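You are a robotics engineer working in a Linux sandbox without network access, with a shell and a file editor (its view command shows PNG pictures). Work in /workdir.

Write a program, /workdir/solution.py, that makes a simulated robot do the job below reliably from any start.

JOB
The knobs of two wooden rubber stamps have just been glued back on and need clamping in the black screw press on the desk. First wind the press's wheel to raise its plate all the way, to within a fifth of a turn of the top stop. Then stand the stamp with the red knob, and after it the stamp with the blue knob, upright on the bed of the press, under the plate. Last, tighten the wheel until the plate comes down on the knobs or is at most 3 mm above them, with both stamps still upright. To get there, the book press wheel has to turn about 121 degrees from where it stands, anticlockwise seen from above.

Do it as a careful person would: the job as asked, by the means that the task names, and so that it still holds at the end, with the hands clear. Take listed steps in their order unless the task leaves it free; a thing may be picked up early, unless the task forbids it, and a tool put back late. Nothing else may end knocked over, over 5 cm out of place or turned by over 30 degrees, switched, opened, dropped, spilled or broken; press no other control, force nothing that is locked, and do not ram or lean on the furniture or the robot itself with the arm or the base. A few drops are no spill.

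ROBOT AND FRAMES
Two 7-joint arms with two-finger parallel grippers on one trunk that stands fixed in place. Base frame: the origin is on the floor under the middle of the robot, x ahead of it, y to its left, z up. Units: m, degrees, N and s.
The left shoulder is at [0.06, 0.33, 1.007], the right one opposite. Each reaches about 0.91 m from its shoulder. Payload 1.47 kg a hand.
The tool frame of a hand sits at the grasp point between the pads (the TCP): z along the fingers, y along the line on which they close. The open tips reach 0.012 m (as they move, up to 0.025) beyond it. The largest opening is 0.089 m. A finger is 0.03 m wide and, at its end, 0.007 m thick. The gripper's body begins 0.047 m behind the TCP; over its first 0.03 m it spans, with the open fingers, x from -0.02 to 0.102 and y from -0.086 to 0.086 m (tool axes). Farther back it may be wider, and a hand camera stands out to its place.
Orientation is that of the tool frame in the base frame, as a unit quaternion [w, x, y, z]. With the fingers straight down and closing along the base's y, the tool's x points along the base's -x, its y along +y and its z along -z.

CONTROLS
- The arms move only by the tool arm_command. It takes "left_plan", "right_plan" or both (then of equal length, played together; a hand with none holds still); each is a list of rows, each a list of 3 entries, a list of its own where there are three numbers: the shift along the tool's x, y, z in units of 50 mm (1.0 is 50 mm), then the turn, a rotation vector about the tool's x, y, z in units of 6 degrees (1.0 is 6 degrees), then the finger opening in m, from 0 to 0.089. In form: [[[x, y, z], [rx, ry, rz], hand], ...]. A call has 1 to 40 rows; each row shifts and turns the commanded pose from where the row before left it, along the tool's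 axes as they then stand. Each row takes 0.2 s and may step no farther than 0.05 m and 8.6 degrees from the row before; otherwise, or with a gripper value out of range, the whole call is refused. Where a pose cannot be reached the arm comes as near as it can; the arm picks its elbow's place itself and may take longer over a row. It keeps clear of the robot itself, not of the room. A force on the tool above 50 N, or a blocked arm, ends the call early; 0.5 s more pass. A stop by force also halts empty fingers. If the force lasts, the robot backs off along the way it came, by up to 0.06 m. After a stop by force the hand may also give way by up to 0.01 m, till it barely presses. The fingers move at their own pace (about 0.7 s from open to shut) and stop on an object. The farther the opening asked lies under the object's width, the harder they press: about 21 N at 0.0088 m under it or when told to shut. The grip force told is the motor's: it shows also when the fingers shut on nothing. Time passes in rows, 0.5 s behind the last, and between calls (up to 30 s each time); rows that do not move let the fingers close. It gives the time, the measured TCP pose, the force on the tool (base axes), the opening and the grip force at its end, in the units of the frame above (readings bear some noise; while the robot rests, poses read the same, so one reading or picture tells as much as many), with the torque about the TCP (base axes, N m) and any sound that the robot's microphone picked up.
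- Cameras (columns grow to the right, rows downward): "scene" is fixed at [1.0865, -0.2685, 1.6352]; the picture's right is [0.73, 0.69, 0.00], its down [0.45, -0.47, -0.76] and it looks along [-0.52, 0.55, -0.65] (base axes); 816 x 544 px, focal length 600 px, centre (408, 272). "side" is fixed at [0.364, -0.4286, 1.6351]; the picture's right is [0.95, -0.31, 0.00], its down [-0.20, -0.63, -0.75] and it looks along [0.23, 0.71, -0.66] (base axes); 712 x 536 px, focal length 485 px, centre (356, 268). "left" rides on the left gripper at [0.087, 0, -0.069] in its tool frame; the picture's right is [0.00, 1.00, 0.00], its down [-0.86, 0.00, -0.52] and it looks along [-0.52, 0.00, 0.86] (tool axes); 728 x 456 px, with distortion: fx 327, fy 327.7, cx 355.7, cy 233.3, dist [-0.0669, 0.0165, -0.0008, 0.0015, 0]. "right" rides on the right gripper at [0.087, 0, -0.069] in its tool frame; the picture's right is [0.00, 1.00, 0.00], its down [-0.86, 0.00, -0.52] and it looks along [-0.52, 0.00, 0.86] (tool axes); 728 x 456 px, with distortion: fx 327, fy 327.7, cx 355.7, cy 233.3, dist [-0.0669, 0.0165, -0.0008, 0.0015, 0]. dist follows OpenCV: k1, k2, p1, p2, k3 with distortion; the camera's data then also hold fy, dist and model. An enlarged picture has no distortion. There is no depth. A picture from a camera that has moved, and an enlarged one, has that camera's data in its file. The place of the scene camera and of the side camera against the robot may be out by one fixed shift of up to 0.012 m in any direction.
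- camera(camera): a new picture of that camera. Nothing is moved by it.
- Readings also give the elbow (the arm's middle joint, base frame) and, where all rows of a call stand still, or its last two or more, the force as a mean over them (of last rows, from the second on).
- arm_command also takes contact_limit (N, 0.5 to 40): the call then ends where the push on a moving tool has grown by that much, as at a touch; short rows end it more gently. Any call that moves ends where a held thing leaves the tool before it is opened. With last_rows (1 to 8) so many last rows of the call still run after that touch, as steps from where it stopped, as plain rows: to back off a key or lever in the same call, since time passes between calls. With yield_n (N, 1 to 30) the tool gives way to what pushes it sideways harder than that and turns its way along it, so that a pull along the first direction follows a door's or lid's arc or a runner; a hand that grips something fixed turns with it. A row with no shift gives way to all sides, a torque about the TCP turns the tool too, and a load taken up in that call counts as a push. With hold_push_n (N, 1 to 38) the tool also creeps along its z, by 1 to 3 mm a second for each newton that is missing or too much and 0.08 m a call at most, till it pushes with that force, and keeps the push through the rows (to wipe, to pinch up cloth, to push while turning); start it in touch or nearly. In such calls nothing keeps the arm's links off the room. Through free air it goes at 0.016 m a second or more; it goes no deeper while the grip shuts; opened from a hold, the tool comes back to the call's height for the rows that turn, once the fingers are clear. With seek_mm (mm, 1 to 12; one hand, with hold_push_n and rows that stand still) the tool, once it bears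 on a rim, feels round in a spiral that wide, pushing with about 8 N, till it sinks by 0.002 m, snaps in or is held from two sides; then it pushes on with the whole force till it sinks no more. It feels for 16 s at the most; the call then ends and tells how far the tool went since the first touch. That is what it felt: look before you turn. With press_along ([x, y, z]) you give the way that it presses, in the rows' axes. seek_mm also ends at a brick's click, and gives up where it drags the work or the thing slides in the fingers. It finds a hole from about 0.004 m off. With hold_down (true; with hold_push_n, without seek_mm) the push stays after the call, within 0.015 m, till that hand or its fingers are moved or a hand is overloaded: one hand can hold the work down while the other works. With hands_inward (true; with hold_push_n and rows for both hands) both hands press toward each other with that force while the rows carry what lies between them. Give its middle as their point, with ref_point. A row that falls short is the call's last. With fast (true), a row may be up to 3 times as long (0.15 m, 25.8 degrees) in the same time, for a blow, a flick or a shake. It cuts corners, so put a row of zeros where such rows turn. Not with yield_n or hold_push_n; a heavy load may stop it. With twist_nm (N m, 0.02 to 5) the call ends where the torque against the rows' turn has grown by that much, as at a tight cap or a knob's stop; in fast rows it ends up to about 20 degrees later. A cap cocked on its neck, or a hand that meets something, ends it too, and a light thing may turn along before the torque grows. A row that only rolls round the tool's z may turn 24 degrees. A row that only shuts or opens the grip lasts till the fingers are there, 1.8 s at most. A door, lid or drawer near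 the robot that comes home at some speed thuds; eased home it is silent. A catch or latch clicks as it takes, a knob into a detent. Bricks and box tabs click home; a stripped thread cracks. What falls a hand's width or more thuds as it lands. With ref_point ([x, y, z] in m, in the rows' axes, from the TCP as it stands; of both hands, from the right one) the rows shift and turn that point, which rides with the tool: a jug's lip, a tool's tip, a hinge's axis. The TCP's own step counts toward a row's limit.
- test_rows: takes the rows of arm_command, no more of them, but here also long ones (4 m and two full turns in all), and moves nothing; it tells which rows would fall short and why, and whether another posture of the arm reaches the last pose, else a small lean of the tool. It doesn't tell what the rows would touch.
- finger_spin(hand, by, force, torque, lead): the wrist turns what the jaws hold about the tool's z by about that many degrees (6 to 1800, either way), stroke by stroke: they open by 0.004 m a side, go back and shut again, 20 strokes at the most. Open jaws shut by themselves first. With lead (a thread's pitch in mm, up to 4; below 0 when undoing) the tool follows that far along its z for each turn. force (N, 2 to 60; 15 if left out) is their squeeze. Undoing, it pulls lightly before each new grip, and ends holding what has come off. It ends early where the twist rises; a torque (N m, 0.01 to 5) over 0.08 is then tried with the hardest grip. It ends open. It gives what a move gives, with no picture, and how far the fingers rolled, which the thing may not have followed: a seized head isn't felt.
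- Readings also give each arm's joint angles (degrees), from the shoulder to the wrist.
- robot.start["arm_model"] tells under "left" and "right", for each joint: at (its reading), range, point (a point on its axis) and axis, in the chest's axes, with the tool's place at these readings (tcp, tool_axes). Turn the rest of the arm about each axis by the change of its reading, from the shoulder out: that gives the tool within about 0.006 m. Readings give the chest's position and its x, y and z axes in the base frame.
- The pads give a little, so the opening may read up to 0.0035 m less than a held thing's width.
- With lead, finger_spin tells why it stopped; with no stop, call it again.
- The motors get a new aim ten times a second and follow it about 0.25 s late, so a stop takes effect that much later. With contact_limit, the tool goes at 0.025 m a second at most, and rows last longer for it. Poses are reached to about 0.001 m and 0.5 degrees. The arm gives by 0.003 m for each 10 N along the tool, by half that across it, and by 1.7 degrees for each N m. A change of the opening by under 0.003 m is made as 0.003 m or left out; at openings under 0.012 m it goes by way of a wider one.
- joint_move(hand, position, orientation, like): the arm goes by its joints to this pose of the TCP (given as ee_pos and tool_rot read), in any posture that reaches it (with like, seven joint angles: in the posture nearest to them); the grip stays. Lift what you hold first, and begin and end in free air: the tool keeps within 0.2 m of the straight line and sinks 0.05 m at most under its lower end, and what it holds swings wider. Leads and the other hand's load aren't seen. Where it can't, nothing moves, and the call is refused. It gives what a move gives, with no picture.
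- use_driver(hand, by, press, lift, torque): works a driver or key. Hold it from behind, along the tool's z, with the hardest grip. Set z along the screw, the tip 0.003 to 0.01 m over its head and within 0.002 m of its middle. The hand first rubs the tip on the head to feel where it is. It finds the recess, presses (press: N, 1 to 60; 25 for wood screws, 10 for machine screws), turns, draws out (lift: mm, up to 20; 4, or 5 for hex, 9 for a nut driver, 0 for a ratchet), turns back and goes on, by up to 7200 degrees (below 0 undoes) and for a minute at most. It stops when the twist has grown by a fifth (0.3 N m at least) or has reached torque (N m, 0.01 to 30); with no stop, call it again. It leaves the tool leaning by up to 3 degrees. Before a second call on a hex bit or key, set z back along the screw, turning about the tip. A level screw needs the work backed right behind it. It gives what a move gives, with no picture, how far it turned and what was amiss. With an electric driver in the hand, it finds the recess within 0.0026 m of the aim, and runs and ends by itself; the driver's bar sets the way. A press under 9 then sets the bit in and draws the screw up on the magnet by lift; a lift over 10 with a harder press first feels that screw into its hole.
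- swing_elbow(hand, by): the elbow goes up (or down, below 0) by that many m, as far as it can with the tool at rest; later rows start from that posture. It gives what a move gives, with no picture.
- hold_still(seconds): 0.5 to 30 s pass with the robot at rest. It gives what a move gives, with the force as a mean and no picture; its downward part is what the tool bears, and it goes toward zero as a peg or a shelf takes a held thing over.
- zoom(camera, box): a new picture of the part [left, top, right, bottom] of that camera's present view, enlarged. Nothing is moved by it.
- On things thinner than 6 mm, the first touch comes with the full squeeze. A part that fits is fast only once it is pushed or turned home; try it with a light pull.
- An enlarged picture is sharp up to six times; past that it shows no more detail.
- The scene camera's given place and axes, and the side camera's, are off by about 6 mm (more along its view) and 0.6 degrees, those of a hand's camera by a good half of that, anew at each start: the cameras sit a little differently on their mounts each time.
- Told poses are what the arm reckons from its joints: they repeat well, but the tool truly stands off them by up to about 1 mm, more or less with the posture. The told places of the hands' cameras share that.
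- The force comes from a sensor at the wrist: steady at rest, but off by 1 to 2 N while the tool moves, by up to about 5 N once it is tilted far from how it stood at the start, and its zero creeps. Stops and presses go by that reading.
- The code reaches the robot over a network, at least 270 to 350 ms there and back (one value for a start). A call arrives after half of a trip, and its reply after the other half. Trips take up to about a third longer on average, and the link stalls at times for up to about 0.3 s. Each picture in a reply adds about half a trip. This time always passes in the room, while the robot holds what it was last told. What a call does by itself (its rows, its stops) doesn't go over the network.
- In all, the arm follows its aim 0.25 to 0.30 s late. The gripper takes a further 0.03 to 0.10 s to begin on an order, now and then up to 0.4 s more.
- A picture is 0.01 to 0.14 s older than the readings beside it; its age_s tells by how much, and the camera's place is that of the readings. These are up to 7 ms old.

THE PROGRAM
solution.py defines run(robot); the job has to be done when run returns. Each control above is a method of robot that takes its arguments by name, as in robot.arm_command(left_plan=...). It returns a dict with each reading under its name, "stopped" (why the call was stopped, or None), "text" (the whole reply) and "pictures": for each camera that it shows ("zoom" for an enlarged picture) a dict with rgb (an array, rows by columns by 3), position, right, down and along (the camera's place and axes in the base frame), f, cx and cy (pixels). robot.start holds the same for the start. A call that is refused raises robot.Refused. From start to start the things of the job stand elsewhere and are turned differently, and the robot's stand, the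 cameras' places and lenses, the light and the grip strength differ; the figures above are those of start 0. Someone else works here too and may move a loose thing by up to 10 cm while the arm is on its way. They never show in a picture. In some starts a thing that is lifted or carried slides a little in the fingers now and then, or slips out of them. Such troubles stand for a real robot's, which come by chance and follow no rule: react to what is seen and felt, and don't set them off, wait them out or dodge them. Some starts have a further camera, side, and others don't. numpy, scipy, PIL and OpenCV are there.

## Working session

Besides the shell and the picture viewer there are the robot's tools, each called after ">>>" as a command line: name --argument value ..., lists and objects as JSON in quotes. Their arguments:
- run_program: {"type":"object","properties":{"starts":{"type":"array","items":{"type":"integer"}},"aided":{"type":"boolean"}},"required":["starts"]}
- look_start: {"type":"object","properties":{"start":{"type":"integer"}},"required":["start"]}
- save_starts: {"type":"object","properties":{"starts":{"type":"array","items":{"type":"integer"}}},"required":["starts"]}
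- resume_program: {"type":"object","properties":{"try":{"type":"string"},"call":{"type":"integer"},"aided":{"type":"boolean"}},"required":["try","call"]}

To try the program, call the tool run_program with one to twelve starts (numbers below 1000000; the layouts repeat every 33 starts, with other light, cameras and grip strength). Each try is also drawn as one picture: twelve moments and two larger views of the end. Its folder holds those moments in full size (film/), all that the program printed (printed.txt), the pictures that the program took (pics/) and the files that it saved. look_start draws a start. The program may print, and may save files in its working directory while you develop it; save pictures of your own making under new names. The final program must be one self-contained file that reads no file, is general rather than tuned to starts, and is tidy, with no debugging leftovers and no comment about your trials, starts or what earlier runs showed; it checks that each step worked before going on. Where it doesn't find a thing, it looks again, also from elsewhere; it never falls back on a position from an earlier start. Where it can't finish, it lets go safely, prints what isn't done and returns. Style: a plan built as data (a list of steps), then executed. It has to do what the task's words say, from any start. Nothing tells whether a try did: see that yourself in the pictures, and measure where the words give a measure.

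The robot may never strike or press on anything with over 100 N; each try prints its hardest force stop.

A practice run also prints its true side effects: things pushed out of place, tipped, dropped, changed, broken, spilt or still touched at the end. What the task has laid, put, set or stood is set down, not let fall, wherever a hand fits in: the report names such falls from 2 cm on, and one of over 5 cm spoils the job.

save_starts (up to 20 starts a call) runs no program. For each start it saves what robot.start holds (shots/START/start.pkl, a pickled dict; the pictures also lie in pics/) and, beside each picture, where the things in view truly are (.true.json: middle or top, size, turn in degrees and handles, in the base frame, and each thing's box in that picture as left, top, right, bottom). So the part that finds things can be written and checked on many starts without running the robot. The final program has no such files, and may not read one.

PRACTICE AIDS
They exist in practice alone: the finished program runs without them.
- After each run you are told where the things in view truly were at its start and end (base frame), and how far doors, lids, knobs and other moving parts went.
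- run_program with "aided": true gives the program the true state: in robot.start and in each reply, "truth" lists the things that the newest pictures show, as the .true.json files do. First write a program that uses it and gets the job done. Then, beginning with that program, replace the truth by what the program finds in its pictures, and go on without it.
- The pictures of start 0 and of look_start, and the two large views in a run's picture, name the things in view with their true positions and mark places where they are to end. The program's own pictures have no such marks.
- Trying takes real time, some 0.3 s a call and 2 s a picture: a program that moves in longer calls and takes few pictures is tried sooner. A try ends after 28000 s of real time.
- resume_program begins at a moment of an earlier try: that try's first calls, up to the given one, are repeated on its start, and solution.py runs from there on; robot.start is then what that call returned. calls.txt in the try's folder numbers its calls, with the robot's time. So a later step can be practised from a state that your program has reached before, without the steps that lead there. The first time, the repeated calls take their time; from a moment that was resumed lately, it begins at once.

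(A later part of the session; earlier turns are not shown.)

```bash
cd /workdir && cat parts/b_sight.py parts/c_arm.py
```

```text
# ---------------------------------------------------------------- seeing

SPHERE = unit(np.array([(x, y, z) for x in (-1, 0, 1) for y in (-1, 0, 1) for z in (-1, 0, 1) if x or y or z], float))


def box(x, y, z):
    return np.array([(a, b, c) for a in x for b in y for c in z], float)


def tubes(line, radius):
    return [np.vstack([a + radius * SPHERE, b + radius * SPHERE]) for a, b in zip(line, line[1:])]


def lathe(profile):
    """A convex body of revolution from (height, radius) pairs."""
    return np.vstack([radius * heading(np.arange(0.0, 360, 30)) + z * UP for z, radius in profile])


KNOB_PARTS = [lathe(KNOB[:3]), lathe(KNOB[2:])]
BLOCK = box((-0.03, 0.03), (-LYING_Z, LYING_Z), (0, BLOCK_TOP))


def plate_part(press):
    under = PLATE_UNDER - press.drop
    return press.world(box((-PLATE[0], PLATE[0]), (-PLATE[1], PLATE[1]), (under, under + PLATE_THICK)))


def black_parts(press):
    """The black parts of the press, each as the corners of a convex body."""
    half = np.array([(0, 0.165, 0.03), (0, 0.165, 0.158), (0, 0.152, 0.19), (0, 0.12, 0.203)])
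    parts = [box((-BED[0] + 0.001, BED[0] - 0.001), (-BED[1] + 0.001, BED[1] - 0.001), (0.001, BED_TOP - 0.001)),
             lathe([(0.177, 0.027), (0.235, 0.027)])]
    parts += tubes(np.vstack([half, half[::-1] * [1, -1, 1]]), 0.016)
    parts += tubes(WHEEL_RADIUS * heading((press.crank or 0) + np.linspace(0, 360, 17)) + WHEEL_Z * UP, 0.0075)
    return [press.world(part) for part in parts] + [plate_part(press)]


def maximise(score, guess, steps, calls):
    simplex = np.vstack([np.zeros(len(steps)), np.eye(len(steps))])
    found = optimize.minimize(lambda x: -score(guess + x * steps), simplex[0], method="Nelder-Mead",
                              options={"initial_simplex": simplex, "maxfev": calls, "xatol": 0.02, "fatol": 1e9})
    return guess + found.x * steps, -found.fun


class Picture:
    """A picture without distortion, and its camera.  A hand's own fingers count as unseen."""

    def __init__(self, data, hand=None):
        self.eye = np.array(data["position"], float)
        self.axes = Rotation.from_matrix([data["right"], data["down"], data["along"]]).as_matrix()
        self.lens = np.array([[data["f"], 0, data["cx"]], [0, data.get("fy", data["f"]), data["cy"]], [0, 0, 1.0]])
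        rgb = cv2.undistort(np.ascontiguousarray(data["rgb"]), self.lens, np.array(data.get("dist", [0.0] * 5)))
        self.logs = np.log(cv2.GaussianBlur(rgb.astype(np.float32), (0, 0), 0.8) + 8)
        self.seen = np.ones(rgb.shape[:2], np.float32)
        if hand is not None:
            self.eye += hand.pose[1] @ hand.camera_shift
            y = hand.width / 2
            finger = np.vstack([box((-0.017, 0.017), (y, y + 0.01), (0.024 - 0.1 * y,)),
                                box((-0.017, 0.017), (y, y + 0.02), (-0.02,)),
                                box((-0.017, 0.017), (y, y + 0.06), (-0.05,))])
            self.seen -= self.cover([hand.pose[0] + finger * [1, side, 1] @ hand.pose[1].T for side in (1, -1)])

    def project(self, points):
        seen = (points - self.eye) @ (self.lens @ self.axes).T
        return np.where(seen[..., 2:] > 0.005, seen[..., :2] / np.maximum(seen[..., 2:], 0.005), -1e4)

    def on_level(self, pixel, z):
        """Where the ray through a pixel comes down to the height z."""
        ray = np.linalg.solve(self.lens @ self.axes, [*pixel, 1.0])
        return self.eye + ray * (z - self.eye[2]) / min(ray[2], -1e-6)

    def sample(self, image, points):
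        """The image's values where the points show; zero outside it."""
        pixels = self.project(points).astype(np.float32)
        rows = pixels.reshape(len(pixels), -1, 2)
        return cv2.remap(image, rows, None, cv2.INTER_LINEAR).reshape(pixels.shape[:-1] + image.shape[2:])

    def cover(self, parts):
        """The share of each pixel that some convex bodies cover."""
        mask = np.zeros(self.seen.shape, np.uint8)
        for part in parts:
            pixels = self.project(part)
            if np.abs(pixels).max() < 1e4:
                cv2.fillConvexPoly(mask, cv2.convexHull(np.rint(16 * pixels).astype(np.int32)), 1, cv2.LINE_8, 4)
        return mask

    def darkness(self):
        """From 1 for black to -1 for bright, against the picture's own brightness."""
        red = self.logs[..., 0]
        return np.clip((np.median(red) - 0.45 - red) / 0.25, -1, 1) * self.seen

    def darker(self, reach):
        """From 1 to -1: how much darker each pixel is than those within reach pixels of it."""
        bright = np.exp(self.logs[..., 0])
        around = cv2.GaussianBlur(bright, (0, 0), reach)
        return np.tanh(5 * (around - bright) / around) * self.seen

    def painted(self, colour):
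        """Which pixels have the colour of that knob, even where it mirrors the desk, and which have it in full."""
        red, green, blue = np.moveaxis(self.logs, 2, 0)
        purple = red + blue - 2 * green      # about the same for wood, black and white
        purple -= np.median(purple) + 4 * np.exp(-green)
        if colour == "red":
            return (purple > 0.14) & (red - blue > 0.4), (purple > 0.3) & (red - blue > 0.7)
        return ((purple > 0.14) | (red - blue < -0.25)) & (red - blue < 0.5), (purple > 0.14) & (red - blue < -0.1)


def search_press(pictures):
    """The likeliest places of the press: black, with brighter ground all round it."""
    rim = heading(np.arange(0.0, 360, 22.5))
    edge = np.array([(x, y, 0) for x in np.linspace(-1, 1, 5) for y in np.linspace(-1, 1, 7) if 1 in (abs(x), abs(y))])
    black = np.vstack([edge * [BED[0] - 0.02, BED[1] - 0.02, 0] + BED_TOP * UP,
                       edge * [PLATE[0] - 0.02, PLATE[1] - 0.02, 0] + PLATE_UNDER * UP, WHEEL_RADIUS * rim + WHEEL_Z * UP])
    ground = np.vstack([edge * [BED[0] + 0.03, BED[1] + 0.03, 0], (WHEEL_RADIUS + 0.03) * rim + WHEEL_Z * UP])
    places = box(np.arange(0, 1.25, 0.025), np.arange(-1.25, 1.25, 0.025), (DESK_Z,))
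    places = places[np.abs(np.hypot(*places.T[:2]) - 0.85) < 0.4]
    views = [(picture, cv2.GaussianBlur(picture.darkness(), (0, 0), 3)) for picture in pictures]
    yaws = bearing(places) + np.arange(-80, 81, 10)[:, None]
    scores = np.zeros(yaws.shape)
    for row, yaw in zip(scores, yaws):
        inside, outside = (places[:, None] + points @ yawed(yaw).transpose(0, 2, 1) for points in (black, ground))
        for picture, dark in views:
            row += np.minimum(picture.sample(dark, inside).mean(1), 0.5 - picture.sample(dark, outside).mean(1))
    best = np.argmax(scores.max(0))
    return [Press(places[best], yaws[np.argmax(scores[:, best]), best] + turn) for turn in (0, -40, 40)]


def fit_press(press, pictures, step):
    """Move the press until its black parts cover the dark of the pictures; also gives how well they do."""
    views = [(picture, picture.darker(1000 * step) + 10 * step * picture.darkness()) for picture in pictures]
    weights = [1 / max(int(picture.cover(black_parts(press)).sum()), 5000) for picture in pictures]

    def moved(x):
        return Press(x[:3], x[3], press.drop, press.crank)

    def score(x):
        parts = black_parts(moved(x))
        return np.dot(weights, [cv2.sumElems(dark * picture.cover(parts))[0] for picture, dark in views]) / len(views)

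    x, match = maximise(score, np.array([*press.origin, press.yaw]), step * np.array([1, 1, 0.5, 250]), 200)
    return moved(x), match


def find_crank(press, pictures, angles):
    """The angle at which a brown crank stands out best from what lies behind it, and how well."""
    radii = WHEEL_RADIUS + np.linspace(-0.006, 0.006, 7)
    feet = press.world((radii[:, None, None] * heading(angles)).reshape(-1, 3))
    round_head = np.arange(0.0, 360, 30)
    z = np.r_[np.full(12, 0.349), 0.315, 0.315, 0.327, 0.327, 0.338, 0.338]
    radius = np.r_[np.full(12, 0.012), 0.009, 0.009, 0.0102, 0.0102, 0.0113, 0.0113][:, None]
    across, upward, _ = heading(np.r_[round_head, [0, 180] * 3]).T
    middles = feet[:, None] + z[:, None] * UP
    spokes = heading(angles[:, None] + np.repeat([0, 90, 180, 270], 6)) * np.tile(np.linspace(0.04, 0.095, 6), 4)[:, None]
    spokes = press.world(spokes + WHEEL_Z * UP)
    score = np.zeros(len(angles))
    for picture in pictures:
        ray = unit(middles - picture.eye)
        side = unit(np.cross(ray, UP))
        outward = across[:, None] * side + upward[:, None] * np.cross(side, ray)
        gap = 0.001 + 2 * np.linalg.norm(press.origin + WHEEL_Z * UP - picture.eye) / picture.lens[0, 0]
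        inner, outer = (picture.sample(picture.logs, middles + (radius + s) * outward) for s in (-gap, gap))
        red, green, blue = np.moveaxis(inner, 2, 0)
        brown = np.clip((red - green - 0.15) / 0.2, 0, 1) * np.clip((red - green - 0.6 * (green - blue)) / 0.15, 0, 1)
        contrast = np.tanh(np.linalg.norm(outer - inner, axis=2) / 0.4)
        score += (brown * contrast).mean(1).reshape(len(radii), -1).max(0)
        reach = 0.01 * picture.lens[0, 0] / np.linalg.norm(press.origin + WHEEL_Z * UP - picture.eye)
        score += 0.5 * picture.sample(picture.darker(reach), spokes).mean(1)
    return angles[np.argmax(score)], score.max() / len(pictures)


def find_stamp(press, picture, colour):
    """The stamp, upright or fallen, whose knob best fits a patch of that colour on the desk; else None."""
    paint, full = picture.painted(colour)
    seen = (picture.seen > picture.cover([plate_part(press)])).astype(np.uint8)
    _, labels, stats, middles = cv2.connectedComponentsWithStats(paint.astype(np.uint8))
    best, best_match = None, 0.6
    for label in np.flatnonzero(stats[1:, cv2.CC_STAT_AREA] >= 40) + 1:
        patch = (labels == label) & seen
        area = cv2.countNonZero(patch)
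        near = np.array([picture.on_level(middles[label], press.origin[2] + z) for z in (0.015, 0.05, 0.085)])
        x, y, _ = press.local(near).T
        size = area * (np.linalg.norm(near - picture.eye, axis=1) / picture.lens[0, 0]) ** 2
        likely = (-0.36 < x) & (x < 0.15) & (-0.66 < y) & (y < 0.33) & (0.0002 < size) & (size < 0.0025)
        if not likely.any() or area < 0.6 * stats[label, cv2.CC_STAT_AREA] or full[patch > 0].mean() < 0.25:
            continue

        def match(stamp):
            knob = picture.cover([stamp.world(part) for part in KNOB_PARTS])
            if (picture.eye - stamp.at(BLOCK_TOP)) @ stamp.axis < 0:
                knob &= 1 - picture.cover([stamp.world(BLOCK)])
            both, shown = cv2.countNonZero(knob & patch), cv2.countNonZero(knob & seen)
            hidden = 1 - picture.sample(seen, stamp.world(np.vstack(KNOB_PARTS))).mean()
            doubt = 0.25 * hidden if stamp.upright else hidden + 0.15 * abs(stamp.axis[2])
            return both / (area + shown - both) - doubt

        for stamp, fit in stamp_fits(press, picture, middles[label], match):
            if fit > best_match:
                best, best_match = stamp, fit
    return best


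def stamp_fits(press, picture, pixel, match):
    """For each way that a stamp can rest, the best fit near a pixel and its match."""
    fits = []
    bonus = 0.25 * np.linalg.norm(picture.on_level(pixel, press.origin[2]) - picture.eye)
    for level in press.origin[2] + np.array([0, BED_TOP]):
        guess = picture.on_level(pixel, level + 0.055)[:2]
        x, fit = maximise(lambda x: match(Stamp([*x, level])), guess, np.array([0.005, 0.005]), 60)
        if press.on_bed(np.array([*x, level])) == (level > press.origin[2]):
            fits.append((Stamp([*x, level]), fit + bonus))
    if max((fit for _, fit in fits), default=0) > 0.88:
        return fits
    for level in press.origin[2] + BULB_RADIUS + np.array([0, BED_TOP]):
        def fallen(x, z=level):
            axis = tool_axes(x[2], np.clip(x[3], -25, 25))[:, 2]
            return Stamp([*x[:2], z] - BULB_Z * axis, axis)

        middle = picture.on_level(pixel, level)
        starts = [np.array([*(middle + 0.008 * heading(a))[:2], a, 0]) for a in np.arange(0.0, 360, 30)]
        guess = max(starts, key=lambda x: match(fallen(x)))
        x, fit = maximise(lambda x: match(fallen(x)), guess, np.array([0.004, 0.004, 15, 10]), 150)
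        if press.on_bed(fallen(x).at(BULB_Z)) == (level > press.origin[2] + BED_TOP):
            fits.append((fallen(x), fit))
    return fits


def knob_level(hand, colour):
    """How high the top of a held knob shows between the fingers, in about m; zero if it doesn't show."""
    picture = hand.picture()
    rows, _ = np.nonzero(picture.painted(colour)[1] & picture.cover([hand.pose[0] + 0.035 * SPHERE]))
    return 0.16 * (len(picture.seen) - np.percentile(rows, 3)) / picture.lens[1, 1] if len(rows) > 200 else 0.0

# ---------------------------------------------------------------- the arms

def hand_balls(opening):
    """The hand as balls in the tool frame: x, y, z, radius."""
    y = opening / 2
    pair = [(0.009, y + 0.004, 0.017, 0.006), (-0.009, y + 0.004, 0.017, 0.006),
            (0.009, y + 0.006, -0.005, 0.007), (-0.009, y + 0.006, -0.005, 0.007),
            (0, y + 0.015, -0.028, 0.014), (0, y + 0.028, -0.048, 0.014),
            (0.019, 0.032, -0.056, 0.009), (0.003, 0.025, -0.074, 0.025), (0, 0.025, -0.11, 0.033),
            (-0.046, 0.01, -0.097, 0.014), (-0.046, 0.01, -0.116, 0.014)]
    middle = [(0.003, 0, -0.074, 0.025), (0.087, 0, -0.086, 0.024), (0.055, 0, -0.112, 0.012),
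              (0, 0, -0.16, 0.042), (0, 0, -0.21, 0.042), (0, 0, -0.25, 0.048)]
    return np.array(pair + [(x, -y, z, r) for x, y, z, r in pair] + middle)


class Arm:
    """Kinematics of one arm, for many postures at a time."""

    LINK_RADII = np.array([0.07, 0.075, 0.07, 0.06, 0.055, 0.075])

    def __init__(self, start, side):
        model = start["arm_model"][side]
        chest, axes = np.array(start["chest position"]), np.array(start["chest axes"])
        self.zero = np.array(model["at"])
        self.low, self.high = np.array(model["range"], float).T
        self.points = np.array(model["point"]) @ axes + chest
        self.axes = unit(np.array(model["axis"]) @ axes)
        self.tcp = np.array(model["tcp"]) @ axes + chest
        self.tool = Rotation.from_matrix((np.array(model["tool_axes"]) @ axes).T).as_matrix()
        self.shoulder = self.points[0]
        self.cross = np.cross(np.eye(3), self.axes[:, None])
        self.refused = []       # postures that a joint move would not go to

    def forward(self, q):
        """TCP, tool axes, and a point and the axis of each joint."""
        angles = np.radians(q - self.zero)
        turn, shift = np.tile(np.eye(3), (len(q), 1, 1)), np.zeros((len(q), 3))
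        points, axes = [], []
        for point, axis, k, a in zip(self.points, self.axes, self.cross, angles.T):
            points.append(turn @ point + shift)
            axes.append(turn @ axis)
            turn = turn @ (np.eye(3) + np.sin(a)[:, None, None] * k + (1 - np.cos(a))[:, None, None] * (k @ k))
            shift = points[-1] - turn @ point
        return turn @ self.tcp + shift, turn @ self.tool, np.stack(points, 1), np.stack(axes, 1)

    def solve(self, q, pose, rounds):
        """Go to pose with the least joint motion, as the arm does; gives the postures and their miss."""
        for left in range(rounds, -1, -1):
            tcp, tool, points, axes = self.forward(q)
            miss = np.hstack([pose[0] - tcp, 0.15 * np.cross(tool, pose[1], axis=-2).sum(-1)])
            if left == 0:
                return q, np.linalg.norm(miss, axis=1) + 0.01 * np.linalg.norm(tool - pose[1], axis=(1, 2))
            jac = np.concatenate([np.cross(axes, tcp[:, None] - points), 0.3 * axes], 2)
            gain = np.linalg.solve(jac.transpose(0, 2, 1) @ jac + 1e-4 * np.eye(6), miss[..., None])
            step = np.degrees(jac @ gain)[..., 0]
            step *= 25 / np.maximum(25, np.abs(step).max(1, keepdims=True))
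            q = np.clip(q + step, self.low, self.high)

    def slack(self, q):
        """Degrees to the nearest joint limit or to the stretched elbow."""
        return np.minimum(np.minimum(q - self.low, self.high - q).min(1), q[:, 3] - 27)

    def ease(self, q):
        """Above zero for postures that a joint move goes to: the elbow over the wrist or pointing upward."""
        points = self.forward(q)[2]
        line, elbow = unit(points[:, 4] - self.shoulder), points[:, 3] - self.shoulder
        out, upward = (unit(v - line * (v * line).sum(1, keepdims=True)) for v in (elbow, UP))
        raised = np.maximum((out * upward).sum(1) - 0.55, 5 * (points[:, 3, 2] - points[:, 4, 2]))
        return np.min([raised] + [np.abs(q - posture).max(1) / 25 - 1 for posture in self.refused], 0)

    def balls(self, q, opening):
        """Middles of the balls of the links and of the hand."""
        tcp, tool, points, axes = self.forward(q)
        elbow, wrist = points[:, 3], points[:, 4]
        back = axes[:, 4] * np.sign(((elbow - wrist) * axes[:, 4]).sum(1))[:, None]
        links = [(points[:, 0] + points[:, 2]) / 2, elbow] + [wrist + s * back for s in (0.26, 0.17, 0.09, 0)]
        return np.stack(links, 1), tcp[:, None] + hand_balls(opening)[:, :3] @ tool.transpose(0, 2, 1)

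    def postures(self, point, count, rng):
        """Random postures that face point, to start solving from."""
        q = rng.uniform([-70, -60, -100, 50, -120, -70, -120], [70, 90, 100, 160, 120, 90, 120], (count, 7))
        q[:, 0] += np.sign(self.axes[0, 2]) * bearing(point - self.shoulder)
        flipped = rng.random(count) < 0.3
        q[flipped, 4] = wrap(q[flipped, 4] + 180)
        q[flipped, 6] = wrap(q[flipped, 6] + 180)
        return np.clip(q, self.low, self.high)


class Room:
    """What one arm has to keep clear of."""

    def __init__(self, press, solids, arm, other):
        self.press, self.arm = press, arm
        links, hand = other.arm.balls(other.joints[None], WIDE)
        balls = zip(press.local(np.vstack([links[0], hand[0, -5:]])), [*Arm.LINK_RADII, *[0.09] * 5])
        posts = zip(press.local(np.array([np.zeros(3), other.arm.shoulder])), (0.06, 0.08), (2.0, 0.35))
        self.solids = (solids + SURROUNDINGS + [(x, y, 0, 0, r, z - r, z + r) for (x, y, z), r in balls]
                       + [(x, y, 0, 0, r, 0, top) for (x, y, _), r, top in posts])

    def clearance(self, q, opening):
        """The least room round the links, and round the hand."""
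        links, hand = self.arm.balls(q, opening)
        radii = hand_balls(opening)[:, 3]
        for_links = (distance_to(self.solids, self.press.local(links)) - Arm.LINK_RADII).min(1)
        for_hand = (distance_to(self.solids, self.press.local(hand)) - radii).min(1)
        outer = np.concatenate([links[:, -1:], hand[:, [0, 5, 11, 16, -5, -3, -1]]], 1)
        column = np.minimum(outer[..., 2:], self.arm.shoulder[2]) * UP + self.arm.shoulder * (1 - UP)
        own = np.minimum(np.linalg.norm(outer - column, axis=2), np.linalg.norm(outer - links[:, :1], axis=2))
        return np.minimum(for_links, own.min(1) - 0.15), for_hand

    def rate(self, q, path, strict=True):
        """Cost of following each of a batch of paths from the postures q; infinite if it can't be done.

        A path is a list of (positions, tool axes, opening, points of the load in the tool frame).
        """
        cost, live = np.zeros(len(q)), np.arange(len(q))
        least = np.full((len(q), 3), np.inf)
        cost += 1.5 * (1 - np.cos(np.radians(q[:, 1]))) + 0.5 * (1 - np.cos(np.radians(q[:, 2])))
        for before, (p, r, opening, load) in zip(path[:1] + path, path):
            steps = between((before[0][live], before[1][live]), (p[live], r[live]), 0.03, 9)
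            keep = np.arange(len(live))
            for step_p, step_r in steps:
                pose = step_p[keep], step_r[keep]
                after, miss = self.arm.solve(q, pose, 2)
                links, hand = self.clearance(after, opening)
                if load is not None:
                    held = self.press.local(pose[0][:, None] + load[live] @ pose[1].transpose(0, 2, 1))
                    hand = np.minimum(hand, distance_to(self.solids, held).min(1))
                move, slack = np.abs(after - q).max(1), self.arm.slack(after)
                least[live] = np.minimum(least[live], np.stack([slack, links, hand], 1))
                cost[live] += (move / 40) ** 2
                fine = (miss < 0.003) & (move < 30) & (least[live] > ([6, 0.008, 0.002] if strict else [1, 0, -0.003])).all(1)
                cost[live[~fine]] = np.inf
                q, live, keep = after[fine], live[fine], keep[fine]
                if not len(live):
                    return cost
        tight = np.clip(1 - least / [30, 0.05, 0.02], 0, 1)
        return cost + (tight ** 2) @ [3, 2, 3]

    def route(self, start, goal, opening, rng):
        """Postures that lead by straight joint moves from start to goal, the last included; else None."""
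        vias = start + rng.random((1500, 1)) * (goal - start) + rng.uniform(5, 60, (1500, 1)) * rng.normal(size=(1500, 7))
        vias = vias[(self.arm.slack(vias) > 15) & (self.arm.ease(vias) > 0.1)]
        stops = np.vstack([start, goal, vias[np.minimum(*self.clearance(vias, opening)) > 0.07][:150]])
        tcps = self.arm.forward(stops)[0]
        ends = np.maximum(np.minimum(*self.clearance(stops[:2], opening)), -0.02)
        lengths = np.linalg.norm(stops[:, None] - stops, axis=2) + 200 * np.linalg.norm(tcps[:, None] - tcps, axis=2) + 20

        @cache
        def clear(a, b):
            """The room that is asked for grows with the distance from the route's ends."""
            q = np.linspace(stops[a], stops[b], 3 + int(np.abs(stops[a] - stops[b]).max() / 1.5))
            far = np.linalg.norm(self.arm.forward(q)[0][:, None] - tcps[:2], axis=2)
            need = np.minimum((ends + 0.15 * far).min(1) - 0.004, 0.05)
            return ((np.minimum(*self.clearance(q, opening)) > need).all()
                    and (self.arm.ease(q[np.abs(q - start).max(1) > 35]) > -0.1).all())

        for _ in range(600):
            before, way = csgraph.dijkstra(lengths, indices=0, return_predecessors=True)[1], [1]
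            if before[1] < 0:
                break
            while way[0] != 0:
                way.insert(0, before[way[0]])
            blocked = [(a, b) for a, b in zip(way, way[1:]) if not clear(a, b)]
            if not blocked:
                return stops[way[1:]]
            for a, b in blocked:
                lengths[a, b] = np.inf
        return None


class Hand:
    """Commands for one hand, and its latest readings."""

    def __init__(self, robot, side):
        self.robot, self.side, self.arm = robot, side, Arm(robot.start, side)
        self.opening = WIDE
        self.load = None                    # the stamp that it has gripped, in the tool frame
        self.camera_shift = np.zeros(3)     # from its given place to its true one, in the tool frame
        self.read(robot.start)
        self.aim = self.pose

    def read(self, reply):
        w, x, y, z = reply[self.side + "_tool_rot"]
        self.pose = np.array(reply[self.side + "_ee_pos"]), Rotation.from_quat([x, y, z, w]).as_matrix()
        self.joints = np.array(reply[self.side + "_joint angles"])
        self.force = np.array(reply[self.side + "_force"])
        self.width = reply[self.side + "_grip_width"]
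        self.stopped = reply["stopped"]

    def picture(self):
        return Picture(self.robot.camera(camera=self.side)["pictures"][self.side], self)

    def follow(self, poses, opening=None, step=0.03, turn=7.0, **limits):
        """Go straight from pose to pose; False if the call was stopped on the way."""
        self.opening = self.opening if opening is None else opening
        rows, (p, r) = [], self.aim
        for pose in poses:
            for next_p, next_r in between((p, r), pose[:2], step, turn):
                rows.append([(r.T @ (next_p - p) / 0.05).tolist(),
                             (np.degrees(turn_between(r, next_r)) / 6).tolist(), self.opening])
                p, r = next_p, next_r
        for first in range(0, len(rows), 40):
            self.read(self.robot.arm_command(**{self.side + "_plan": rows[first:first + 40]}, **limits))
            if self.stopped:
                self.aim = self.pose
                return False
        self.aim = p, r
        if np.linalg.norm(self.pose[0] - p) > 0.015 or np.linalg.norm(turn_between(self.pose[1], r)) > 0.1:
            self.aim = self.pose
            raise Trouble("the arm fell short of its aim")
        return True

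    def move(self, poses, opening=None, **how):
        """Like follow, for a way that has to be free."""
        if not self.follow(poses, opening, **how):
            raise Trouble("the hand was stopped: " + self.stopped)

    def shift(self, by, **how):
        return self.follow([(self.aim[0] + by, self.aim[1])], **how)

    def grip(self, opening):
        if opening != self.opening:
            self.follow([self.aim], opening)

    def holds(self):
        return self.opening == SHUT and self.width > 0.008

    def is_at(self, posture):
        """Whether the tool stands as it would in that posture."""
        tcp, tool, _, _ = self.arm.forward(posture[None])
        return np.linalg.norm(tcp[0] - self.pose[0]) < 0.005 and np.linalg.norm(tool[0] - self.pose[1]) < 0.05

    def swing(self, goal):
        """A straight joint move to the posture goal, in short legs; False if the arm took another or none."""
        start = self.joints
        legs = int(np.ceil((np.abs(goal - start).max() - 5) / 18))
        for leg in range(1, max(legs, not self.is_at(goal)) + 1):
            q = start + (goal - start) * leg / max(legs, 1)
            tcp, tool, _, _ = self.arm.forward(q[None])
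            x, y, z, w = Rotation.from_matrix(tool[0]).as_quat().tolist()
            try:
                self.read(self.robot.joint_move(hand=self.side, position=tcp[0].tolist(),
                                                orientation=[w, x, y, z], like=q.tolist()))
            except self.robot.Refused:
                self.arm.refused.append(q)
                return False
            self.aim = self.pose if self.stopped else (tcp[0], tool[0])
            if self.stopped:
                raise Trouble("the arm was stopped: " + self.stopped)
            if np.abs(self.joints - q).max() > 20:
                return False
        return True
```

```bash
cd /workdir && cat parts/d_paths.py parts/z_aided.py; cat build.sh; ls runs
```

```text
# ---------------------------------------------------------------- paths
#
# A "way" holds the free choices of a path, such as the dip of the hand; its
# values are arrays, so that many ways can be tried at once.

def pick(way, index):
    return {name: value[index] for name, value in way.items()}


def ways_to_look(press, rng, count, target, distance, elevation):
    """Random poses from which the hand's camera shows target above the fingers, and how little each is liked."""
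    aside, under = rng.uniform(-80, 80, count) * rng.choice([0.3, 1], count), rng.uniform(0, 25, count)
    farther, higher = rng.uniform(-0.2, 0.2, count), rng.uniform(-5, 5, count)
    eye = target - (distance * (1 + farther))[:, None] * tool_axes(press.yaw + aside, elevation + higher)[..., 2]
    tool = tool_axes(press.yaw + aside, elevation + higher + under - CAMERA_DIP)
    way = {"tcp": eye - tool @ CAMERA_AT, "tool": tool}
    return way, (aside / 30) ** 2 + (under / 15) ** 2 + (farther / 0.15) ** 2


def ways_to_touch(press, rng, count):
    """Random poses over the desk before the press, with the fingers pointing steeply down."""
    spot = rng.uniform([-0.225, -0.14, 0.125], [-0.185, 0.14, 0.125], (count, 3))
    aside, dip = rng.uniform(-60, 60, count), rng.uniform(55, 80, count)
    way = {"tcp": press.world(spot), "tool": tool_axes(press.yaw + aside, dip)}
    return way, (aside / 40) ** 2 + ((dip - 70) / 15) ** 2 + ((spot[:, 1] - 0.08) / 0.08) ** 2


def ways_to_wind(rng, count):
    way = {"dip": rng.uniform(20, 45, count), "aside": rng.uniform(-15, 15, count)}
    return way, ((way["dip"] - 28) / 15) ** 2 + (way["aside"] / 15) ** 2


def stroke_poses(press, shoulder, start, turn, way):
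    """Poses for one stroke of the crank.  The hand turns with it, so that it can't roll in the fingers."""
    azimuth = bearing(press.crank_at(start + turn / 2) - shoulder) + way["aside"] - turn / 2
    poses = []
    for gone in np.linspace(0, turn, 1 + int(np.ceil(abs(turn) / 6))):
        tool = tool_axes(azimuth + gone, way["dip"])
        poses.append((press.crank_at(start + gone) - CRANK_AHEAD * tool[..., 2], tool))
    return poses


def over_crank(pose):
    """The pose from which the open fingers come down round the crank."""
    return pose[0] + 0.05 * UP - 0.03 * pose[1][..., 2], pose[1]


def winding_path(press, shoulder, turn, way):
    stroke = np.sign(turn) * STROKE
    starts = press.crank + stroke * np.arange(np.ceil(turn / stroke))
    poses = [pose for start in starts for pose in stroke_poses(press, shoulder, start, stroke, way)]
    return [(*pose, AJAR, None) for pose in [over_crank(poses[0]), *poses, over_crank(poses[-1])]]


def slot_depth(dip, facing):
    """How far inside the plate's edge a held knob gets before the gripper's body nears that edge."""
    d, f = np.radians(dip), np.radians(facing)
    headroom = PLATE_UNDER - BED_TOP - KNOB_GRIP_Z - 0.006
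    by_front = (0.047 + KNOB_AHEAD) * np.cos(d) - 0.028 * np.sin(d)
    by_top = (headroom - 0.028 / np.cos(d)) / np.tan(d)
    return np.maximum(by_front, by_top) * np.cos(f) - 0.041 * np.abs(np.sin(f)) - 0.004


def lying(axis):
    """The axes of a fallen stamp: downward, across, and from foot to knob."""
    down = unit(axis * axis[..., 2:] - UP)
    return np.stack([down, np.cross(axis, down), axis], -1)


def add_detours(press, rng, stamp, way):
    """Let some ways lead round what stands between the stamp and its spot; gives the extra length."""
    count = len(way["spot"])
    start, end = (np.append(np.minimum(p[..., :1], DOORSTEP), p[..., 1:2], -1)
                  for p in (press.local(stamp.at(BULB_Z)), way["spot"]))
    via = start + rng.uniform(0.15, 0.85, (count, 1)) * (end - start)
    via[:, 0] = np.where(rng.random(count) < 0.5, via[:, 0], rng.uniform(-0.245, -0.1, count))
    way["via"] = np.append(via, np.zeros((count, 1)), 1)
    return np.hypot(*(via - start).T) + np.hypot(*(via - end).T) - np.hypot(*(end - start).T)


def ways_into_press(press, rng, stamp, other, heights, count):
    """Random ways to stand an upright stamp under the plate, leaving room for the other one."""
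    dip = rng.uniform(13, 20, count)
    azimuth, facing = (rng.uniform(-most, most, count) * rng.choice([0.3, 1], count) for most in (100, 25))
    y, depth = rng.uniform(-0.09, 0.09, count), slot_depth(dip, facing)
    way = {"grasp": tool_axes(0.0, dip), "azimuth": press.yaw + azimuth, "end": yawed(press.yaw + facing),
           "spot": np.stack([depth - PLATE[0], y, np.full(count, BED_TOP)], 1),
           "height": rng.choice(heights, count), "hold": np.full(count, KNOB_AHEAD)}
    dislike = (azimuth / 60) ** 2 + ((0.058 - depth) / 0.008) ** 2 + add_detours(press, rng, stamp, way) / 0.02
    if other is not None and press.under_plate(other):
        gap = np.abs(y - press.local(other.foot)[1])
        dislike += np.where(gap < 0.08, np.inf, ((gap - 0.11) / 0.025) ** 2)
    else:
        far_side = -np.sign(press.local(stamp.foot if other is None else other.foot)[1])
        dislike += ((y - 0.06 * far_side) / 0.02) ** 2
    return way, np.where(depth < 0.035, np.inf, dislike)


def ways_over_desk(press, rng, stamp, other, shoulder, aim, count):
    """Random ways to take a stamp from above and put it down on the desk.

    The aim is to "stage" it before the press, to put it "aside", to "right" it, or to "turn" it as it lies.
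    """
    here = press.local(stamp.at(BULB_Z))
    y = here[1] + rng.normal(0, 0.08, count) * rng.choice([0.4, 1, 2], count)
    y = rng.uniform(-0.2, 0.12, count) if aim == "stage" else np.clip(y, -0.46, 0.2)
    spot = np.stack([rng.uniform(-0.215, DOORSTEP, count), y, np.zeros(count)], 1)
    facing = bearing(press.world(spot) - shoulder) + rng.uniform(-110, 110, count)
    dip = rng.uniform(*{"right": (8, 75), "turn": (-40, 40)}.get(aim, (13, 85)), count)
    way = {"grasp": tool_axes(0.0, dip) @ yawed(rng.choice([0.0] if stamp.upright else [0.0, 180.0], count)),
           "azimuth": bearing(stamp.foot - shoulder) + rng.uniform(-110, 110, count),
           "end": yawed(facing), "spot": spot, "slant": rng.random((count, 2)),
           "height": rng.choice([0.01, 0.037, 0.1], count), "hold": np.full(count, 0.008 if stamp.upright else 0.017)}
    dislike = add_detours(press, rng, stamp, way) / 0.03 + (way["height"] / 0.035) ** 2
    dislike += ((y - 0.05) / 0.04) ** 2 if aim == "stage" else np.abs(y - here[1]) / 0.1
    dislike += ((dip - {"right": 28, "turn": 0}.get(aim, 55)) / 25) ** 2
    if aim == "turn":
        way["end"] = lying(heading(press.yaw + rng.uniform(85, 140, count)))
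    if other is not None and not press.under_plate(other):
        gap = np.hypot(*(spot - press.local(other.at(0.04))).T[:2])
        dislike[gap < (0.17 if aim in ("aside", "turn") else 0.11)] = np.inf
    return way, dislike


def carrying_path(press, stamp, way):
    """The named poses for taking a stamp by its knob and putting it down on its spot (press frame)."""
    along, rest = (KNOB_GRIP_Z, KNOB_GRIP_Z) if stamp.upright else (BULB_Z - 0.002, LYING_Z)
    end_rest = np.where(way["end"][:, 2:, 2] > 0.9, along, LYING_Z)
    taken = (yawed(way["azimuth"]) if stamp.upright else lying(stamp.axis)) @ way["grasp"]
    stood = way["end"] @ way["grasp"]
    halfway = taken @ Rotation.from_rotvec(turn_between(taken, stood) / 2).as_matrix()
    hold, height = way["hold"][:, None], way["height"][:, None]
    block = lathe([(0, BLOCK_RADIUS), (BLOCK_TOP, BLOCK_RADIUS)]) if stamp.upright else BLOCK[:, [1, 0, 2]]
    load = (np.vstack([block, 0.05 * UP, STAMP_HEIGHT * UP]) - along * UP) @ way["grasp"] + hold[:, None] * UP

    def holding(knob, tool, opening, load=None):
        return knob - hold * tool[..., 2], tool, opening, load

    def aloft(point, rest, least=0.0):
        return point * (1 - UP) + np.maximum(press.origin[2] + rest + height, least) * UP

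    knob, end = stamp.at(along), press.world(way["spot"]) + end_rest * UP
    roofed = press.roofs(knob)
    out = press.way_out(knob, taken) if roofed else 0.0
    door = end + press.way_out(end, stood)
    back = door - 0.01 * press.roofs(end)[:, None] * unit(stood[..., 2] * (1 - UP))
    if not stamp.upright:
        near = 0.03 * unit(way["slant"][:, :1] * UP - taken[..., 2])
        look, opening = near - 0.08 * unit(taken[..., 2] + way["slant"][:, 1:] * heading(press.yaw)), NARROW
    elif roofed:
        look, near, opening = out, 0.8 * out, AJAR
    else:
        look, near, opening = 0.075 * UP - 0.04 * taken[..., 2], 0.045 * UP, AJAR
    return {"look": holding(knob + look, taken, WIDE),
            "near": holding(knob + near, taken, opening),
            "grip": holding(knob, taken, opening),
            "lift": holding(knob + 0.004 * UP, taken, HOLDING),
            "free": holding(aloft(knob + out, rest, knob[2] + 0.008), taken, HOLDING),
            "via": holding(aloft(press.world(way["via"]), np.maximum(rest, end_rest)), halfway, HOLDING, load),
            "there": holding(aloft(door, end_rest), stood, HOLDING, load),
            "door": holding(door + 0.01 * UP, stood, HOLDING, load),
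            "inside": holding(end + 0.003 * UP, stood, HOLDING, load),
            "down": holding(end, stood, AJAR),
            "back": holding(back, stood, AJAR),
            "away": holding(back + 0.08 * UP - 0.03 * stood[..., 2], stood, AJAR)}

# ======================================================== DEV LOGGING ONLY
np.set_printoptions(precision=4,suppress=True,linewidth=200)
NAMES={'red':'sold stamp','blue':'paid stamp'}
LAST={'truth':[],'press':None}
def thing(name):
    for t in LAST['truth']:
        if t['name']==name: return t
def true_press():
    t=thing('book press wheel')
    if t is None: return None
    o=np.array(t['pivot'])-[0,0,.291]; a=bearing(np.array(t['handles'][0])-o)
    return Press(o,round(float(wrap(a-(270-t['now'])))/5)*5,t['now']/360*PITCH,270-t['now'])
class Spy:
    def __init__(s,r): s.r=r; s.start=r.start; s.Refused=r.Refused; LAST['truth']=r.start.get('truth',[]); s.n=0
    def __getattr__(s,k):
        def call(**a):
            s.n+=1
            try: r=getattr(s.r,k)(**a)
            except s.Refused as e: print('#%d REFUSED'%s.n,k,np.round(a.get('like',0)),str(e)[:100]); raise
            if k=='camera':
                LAST['truth']=r.get('truth',[]); print('#%d picture'%s.n,a['camera'])
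                if a['camera'] in('left','right'):
                    import json; J=LAST['job']; H=[h for h in J.hands if h.side==a['camera']][0]; P=J.press; D=r['pictures'][a['camera']]
                    json.dump({'truth':LAST['truth'],'ee':H.pose[0].tolist(),'R':H.pose[1].tolist(),'w':H.width,'shift':H.camera_shift.tolist(),'cam':{k:np.array(v).tolist() for k,v in D.items() if k!='rgb'},'press':P and [*P.origin.tolist(),P.yaw,float(P.drop),P.crank and float(P.crank)]},open('t%03d.json'%s.n,'w'))
            else:
                h=a.get('hand') or ('left' if 'left_plan' in a else 'right'); q=np.array(r[h+'_joint angles'])
                d='' if k!='joint_move' else ' dq %.0f'%np.abs(q-a['like']).max()+(' MISS %s'%np.round(a['like']) if np.abs(q-a['like']).max()>8 else '')
                print('#%d %.0f'%(s.n,r['time_s']),k[:5],h[0],np.array(r[h+'_ee_pos']),'F',np.array(r[h+'_force']),'w',r[h+'_grip_width'],q.round().astype(int),d,(r['stopped'] or '')[:110], 'SOUND '+r['text'][r['text'].find('sound'):][:80] if 'sound' in r['text'] else '')
            return r
        return call
def wrapf(name,after):
    f=globals()[name]
    def g(*a,**k):
        r=f(*a,**k); after(r,*a); return r
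    globals()[name]=g
def e_press(r,*a):
    t=true_press(); p=r[0]; print('  PRESS',p.origin,'%.1f'%p.yaw,'match %.3f'%r[1],'' if t is None else ('err',(1000*(p.origin-t.origin)).round(1),round(p.yaw-t.yaw,1)))
def e_crank(r,press,*a):
    t=true_press(); print('  CRANK %.1f (was %s) clear %.2f'%(r[0],press.crank and round(press.crank,1),r[1]),'' if t is None else ('err %.1f'%wrap(r[0]+press.yaw-t.crank-t.yaw),'now %.1f'%(270-t.crank),(1000*(press.origin-t.origin)).round(1)))
def e_stamp(r,press,pic,c):
    t=thing(NAMES[c]); print('  STAMP',c,None if r is None else (press.local(r.foot).round(3),r.axis.round(2)),'' if t is None else ('true',t['centre'],t['tilt'],'' if r is None else 'err %s'%(1000*(r.at(.04)-t['centre'])).round(1)))
def e_held(r,hand,c):
    t=thing(NAMES[c]); print('  HELD %.4f'%r,'' if t is None else (t['tilt'],(1000*(np.array(t['centre'])-hand.pose[0])@hand.pose[1]).round(1)))
wrapf('fit_press',e_press); wrapf('find_crank',e_crank); wrapf('find_stamp',e_stamp); wrapf('knob_level',e_held)
_rt=Room.route
def rt(self,*a):
    import time; t=time.process_time(); r=_rt(self,*a); print('  ROUTE %.1fs'%(time.process_time()-t),None if r is None else len(r)); return r
Room.route=rt
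def fd(self):
    Job.feel_desk(self); print('  DESK',self.press.origin,self.hands[0].camera_shift,'dip %.1f'%np.degrees(np.arcsin(-self.hands[0].pose[1][2,2])))
PLAN[2]=(PLAN[2][0],fd,*PLAN[2][2:])
_bw=Job.best_way
def bw(self,hand,room,ways,*a):
    import time; t=time.process_time(); r=_bw(self,hand,room,ways,*a)
    print('  WAY',getattr(getattr(ways,'func',None),'__name__',''),getattr(ways,'args',[''])[-1] if 'ways_' in str(ways) and 'touch' not in str(ways) and 'lambda' not in str(ways) else '','%.1fs'%(time.process_time()-t),r and ({k:np.round(v[0] if v.ndim<3 else v[0,:,2],3).tolist() for k,v in r[0].items() if k!='tool'},r[1].round())); return r
Job.best_way=bw
_init=Job.__init__
def init(self,r): _init(self,r); LAST['job']=self
Job.__init__=init
_run=run
def run(robot):
    import sys,io,contextlib
    out=io.StringIO()
    try:
        with contextlib.redirect_stdout(out): _run(Spy(robot))
    finally:
        open('log.txt','w').write(out.getvalue())
        print('\n'.join(l[:200] for l in out.getvalue().splitlines() if l[:1] not in'# '))
cd /workdir; cat parts/a_head.py parts/b_sight.py parts/c_arm.py parts/d_paths.py parts/e_job.py > final.py; cat final.py parts/z_aided.py > solution.py
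003_start30
004_start0
005_start0
006_start0
007_start0
008_start0
009_start0
009_start1
010_start0
010_start1
011_start0
011_start20
012_start0
012_start20
013_start18
013_start2
013_start20
013_start23
013_start3
013_start30
013_start4
013_start5
014_start0
014_start18
014_start20
014_start30
015_start1
015_start10
015_start11
015_start12
015_start6
015_start7
015_start8
015_start9
016_start11
017_start11
017_start9
018_start11
019_start11
019_start9
020_start11
021_start11
021_start20
```

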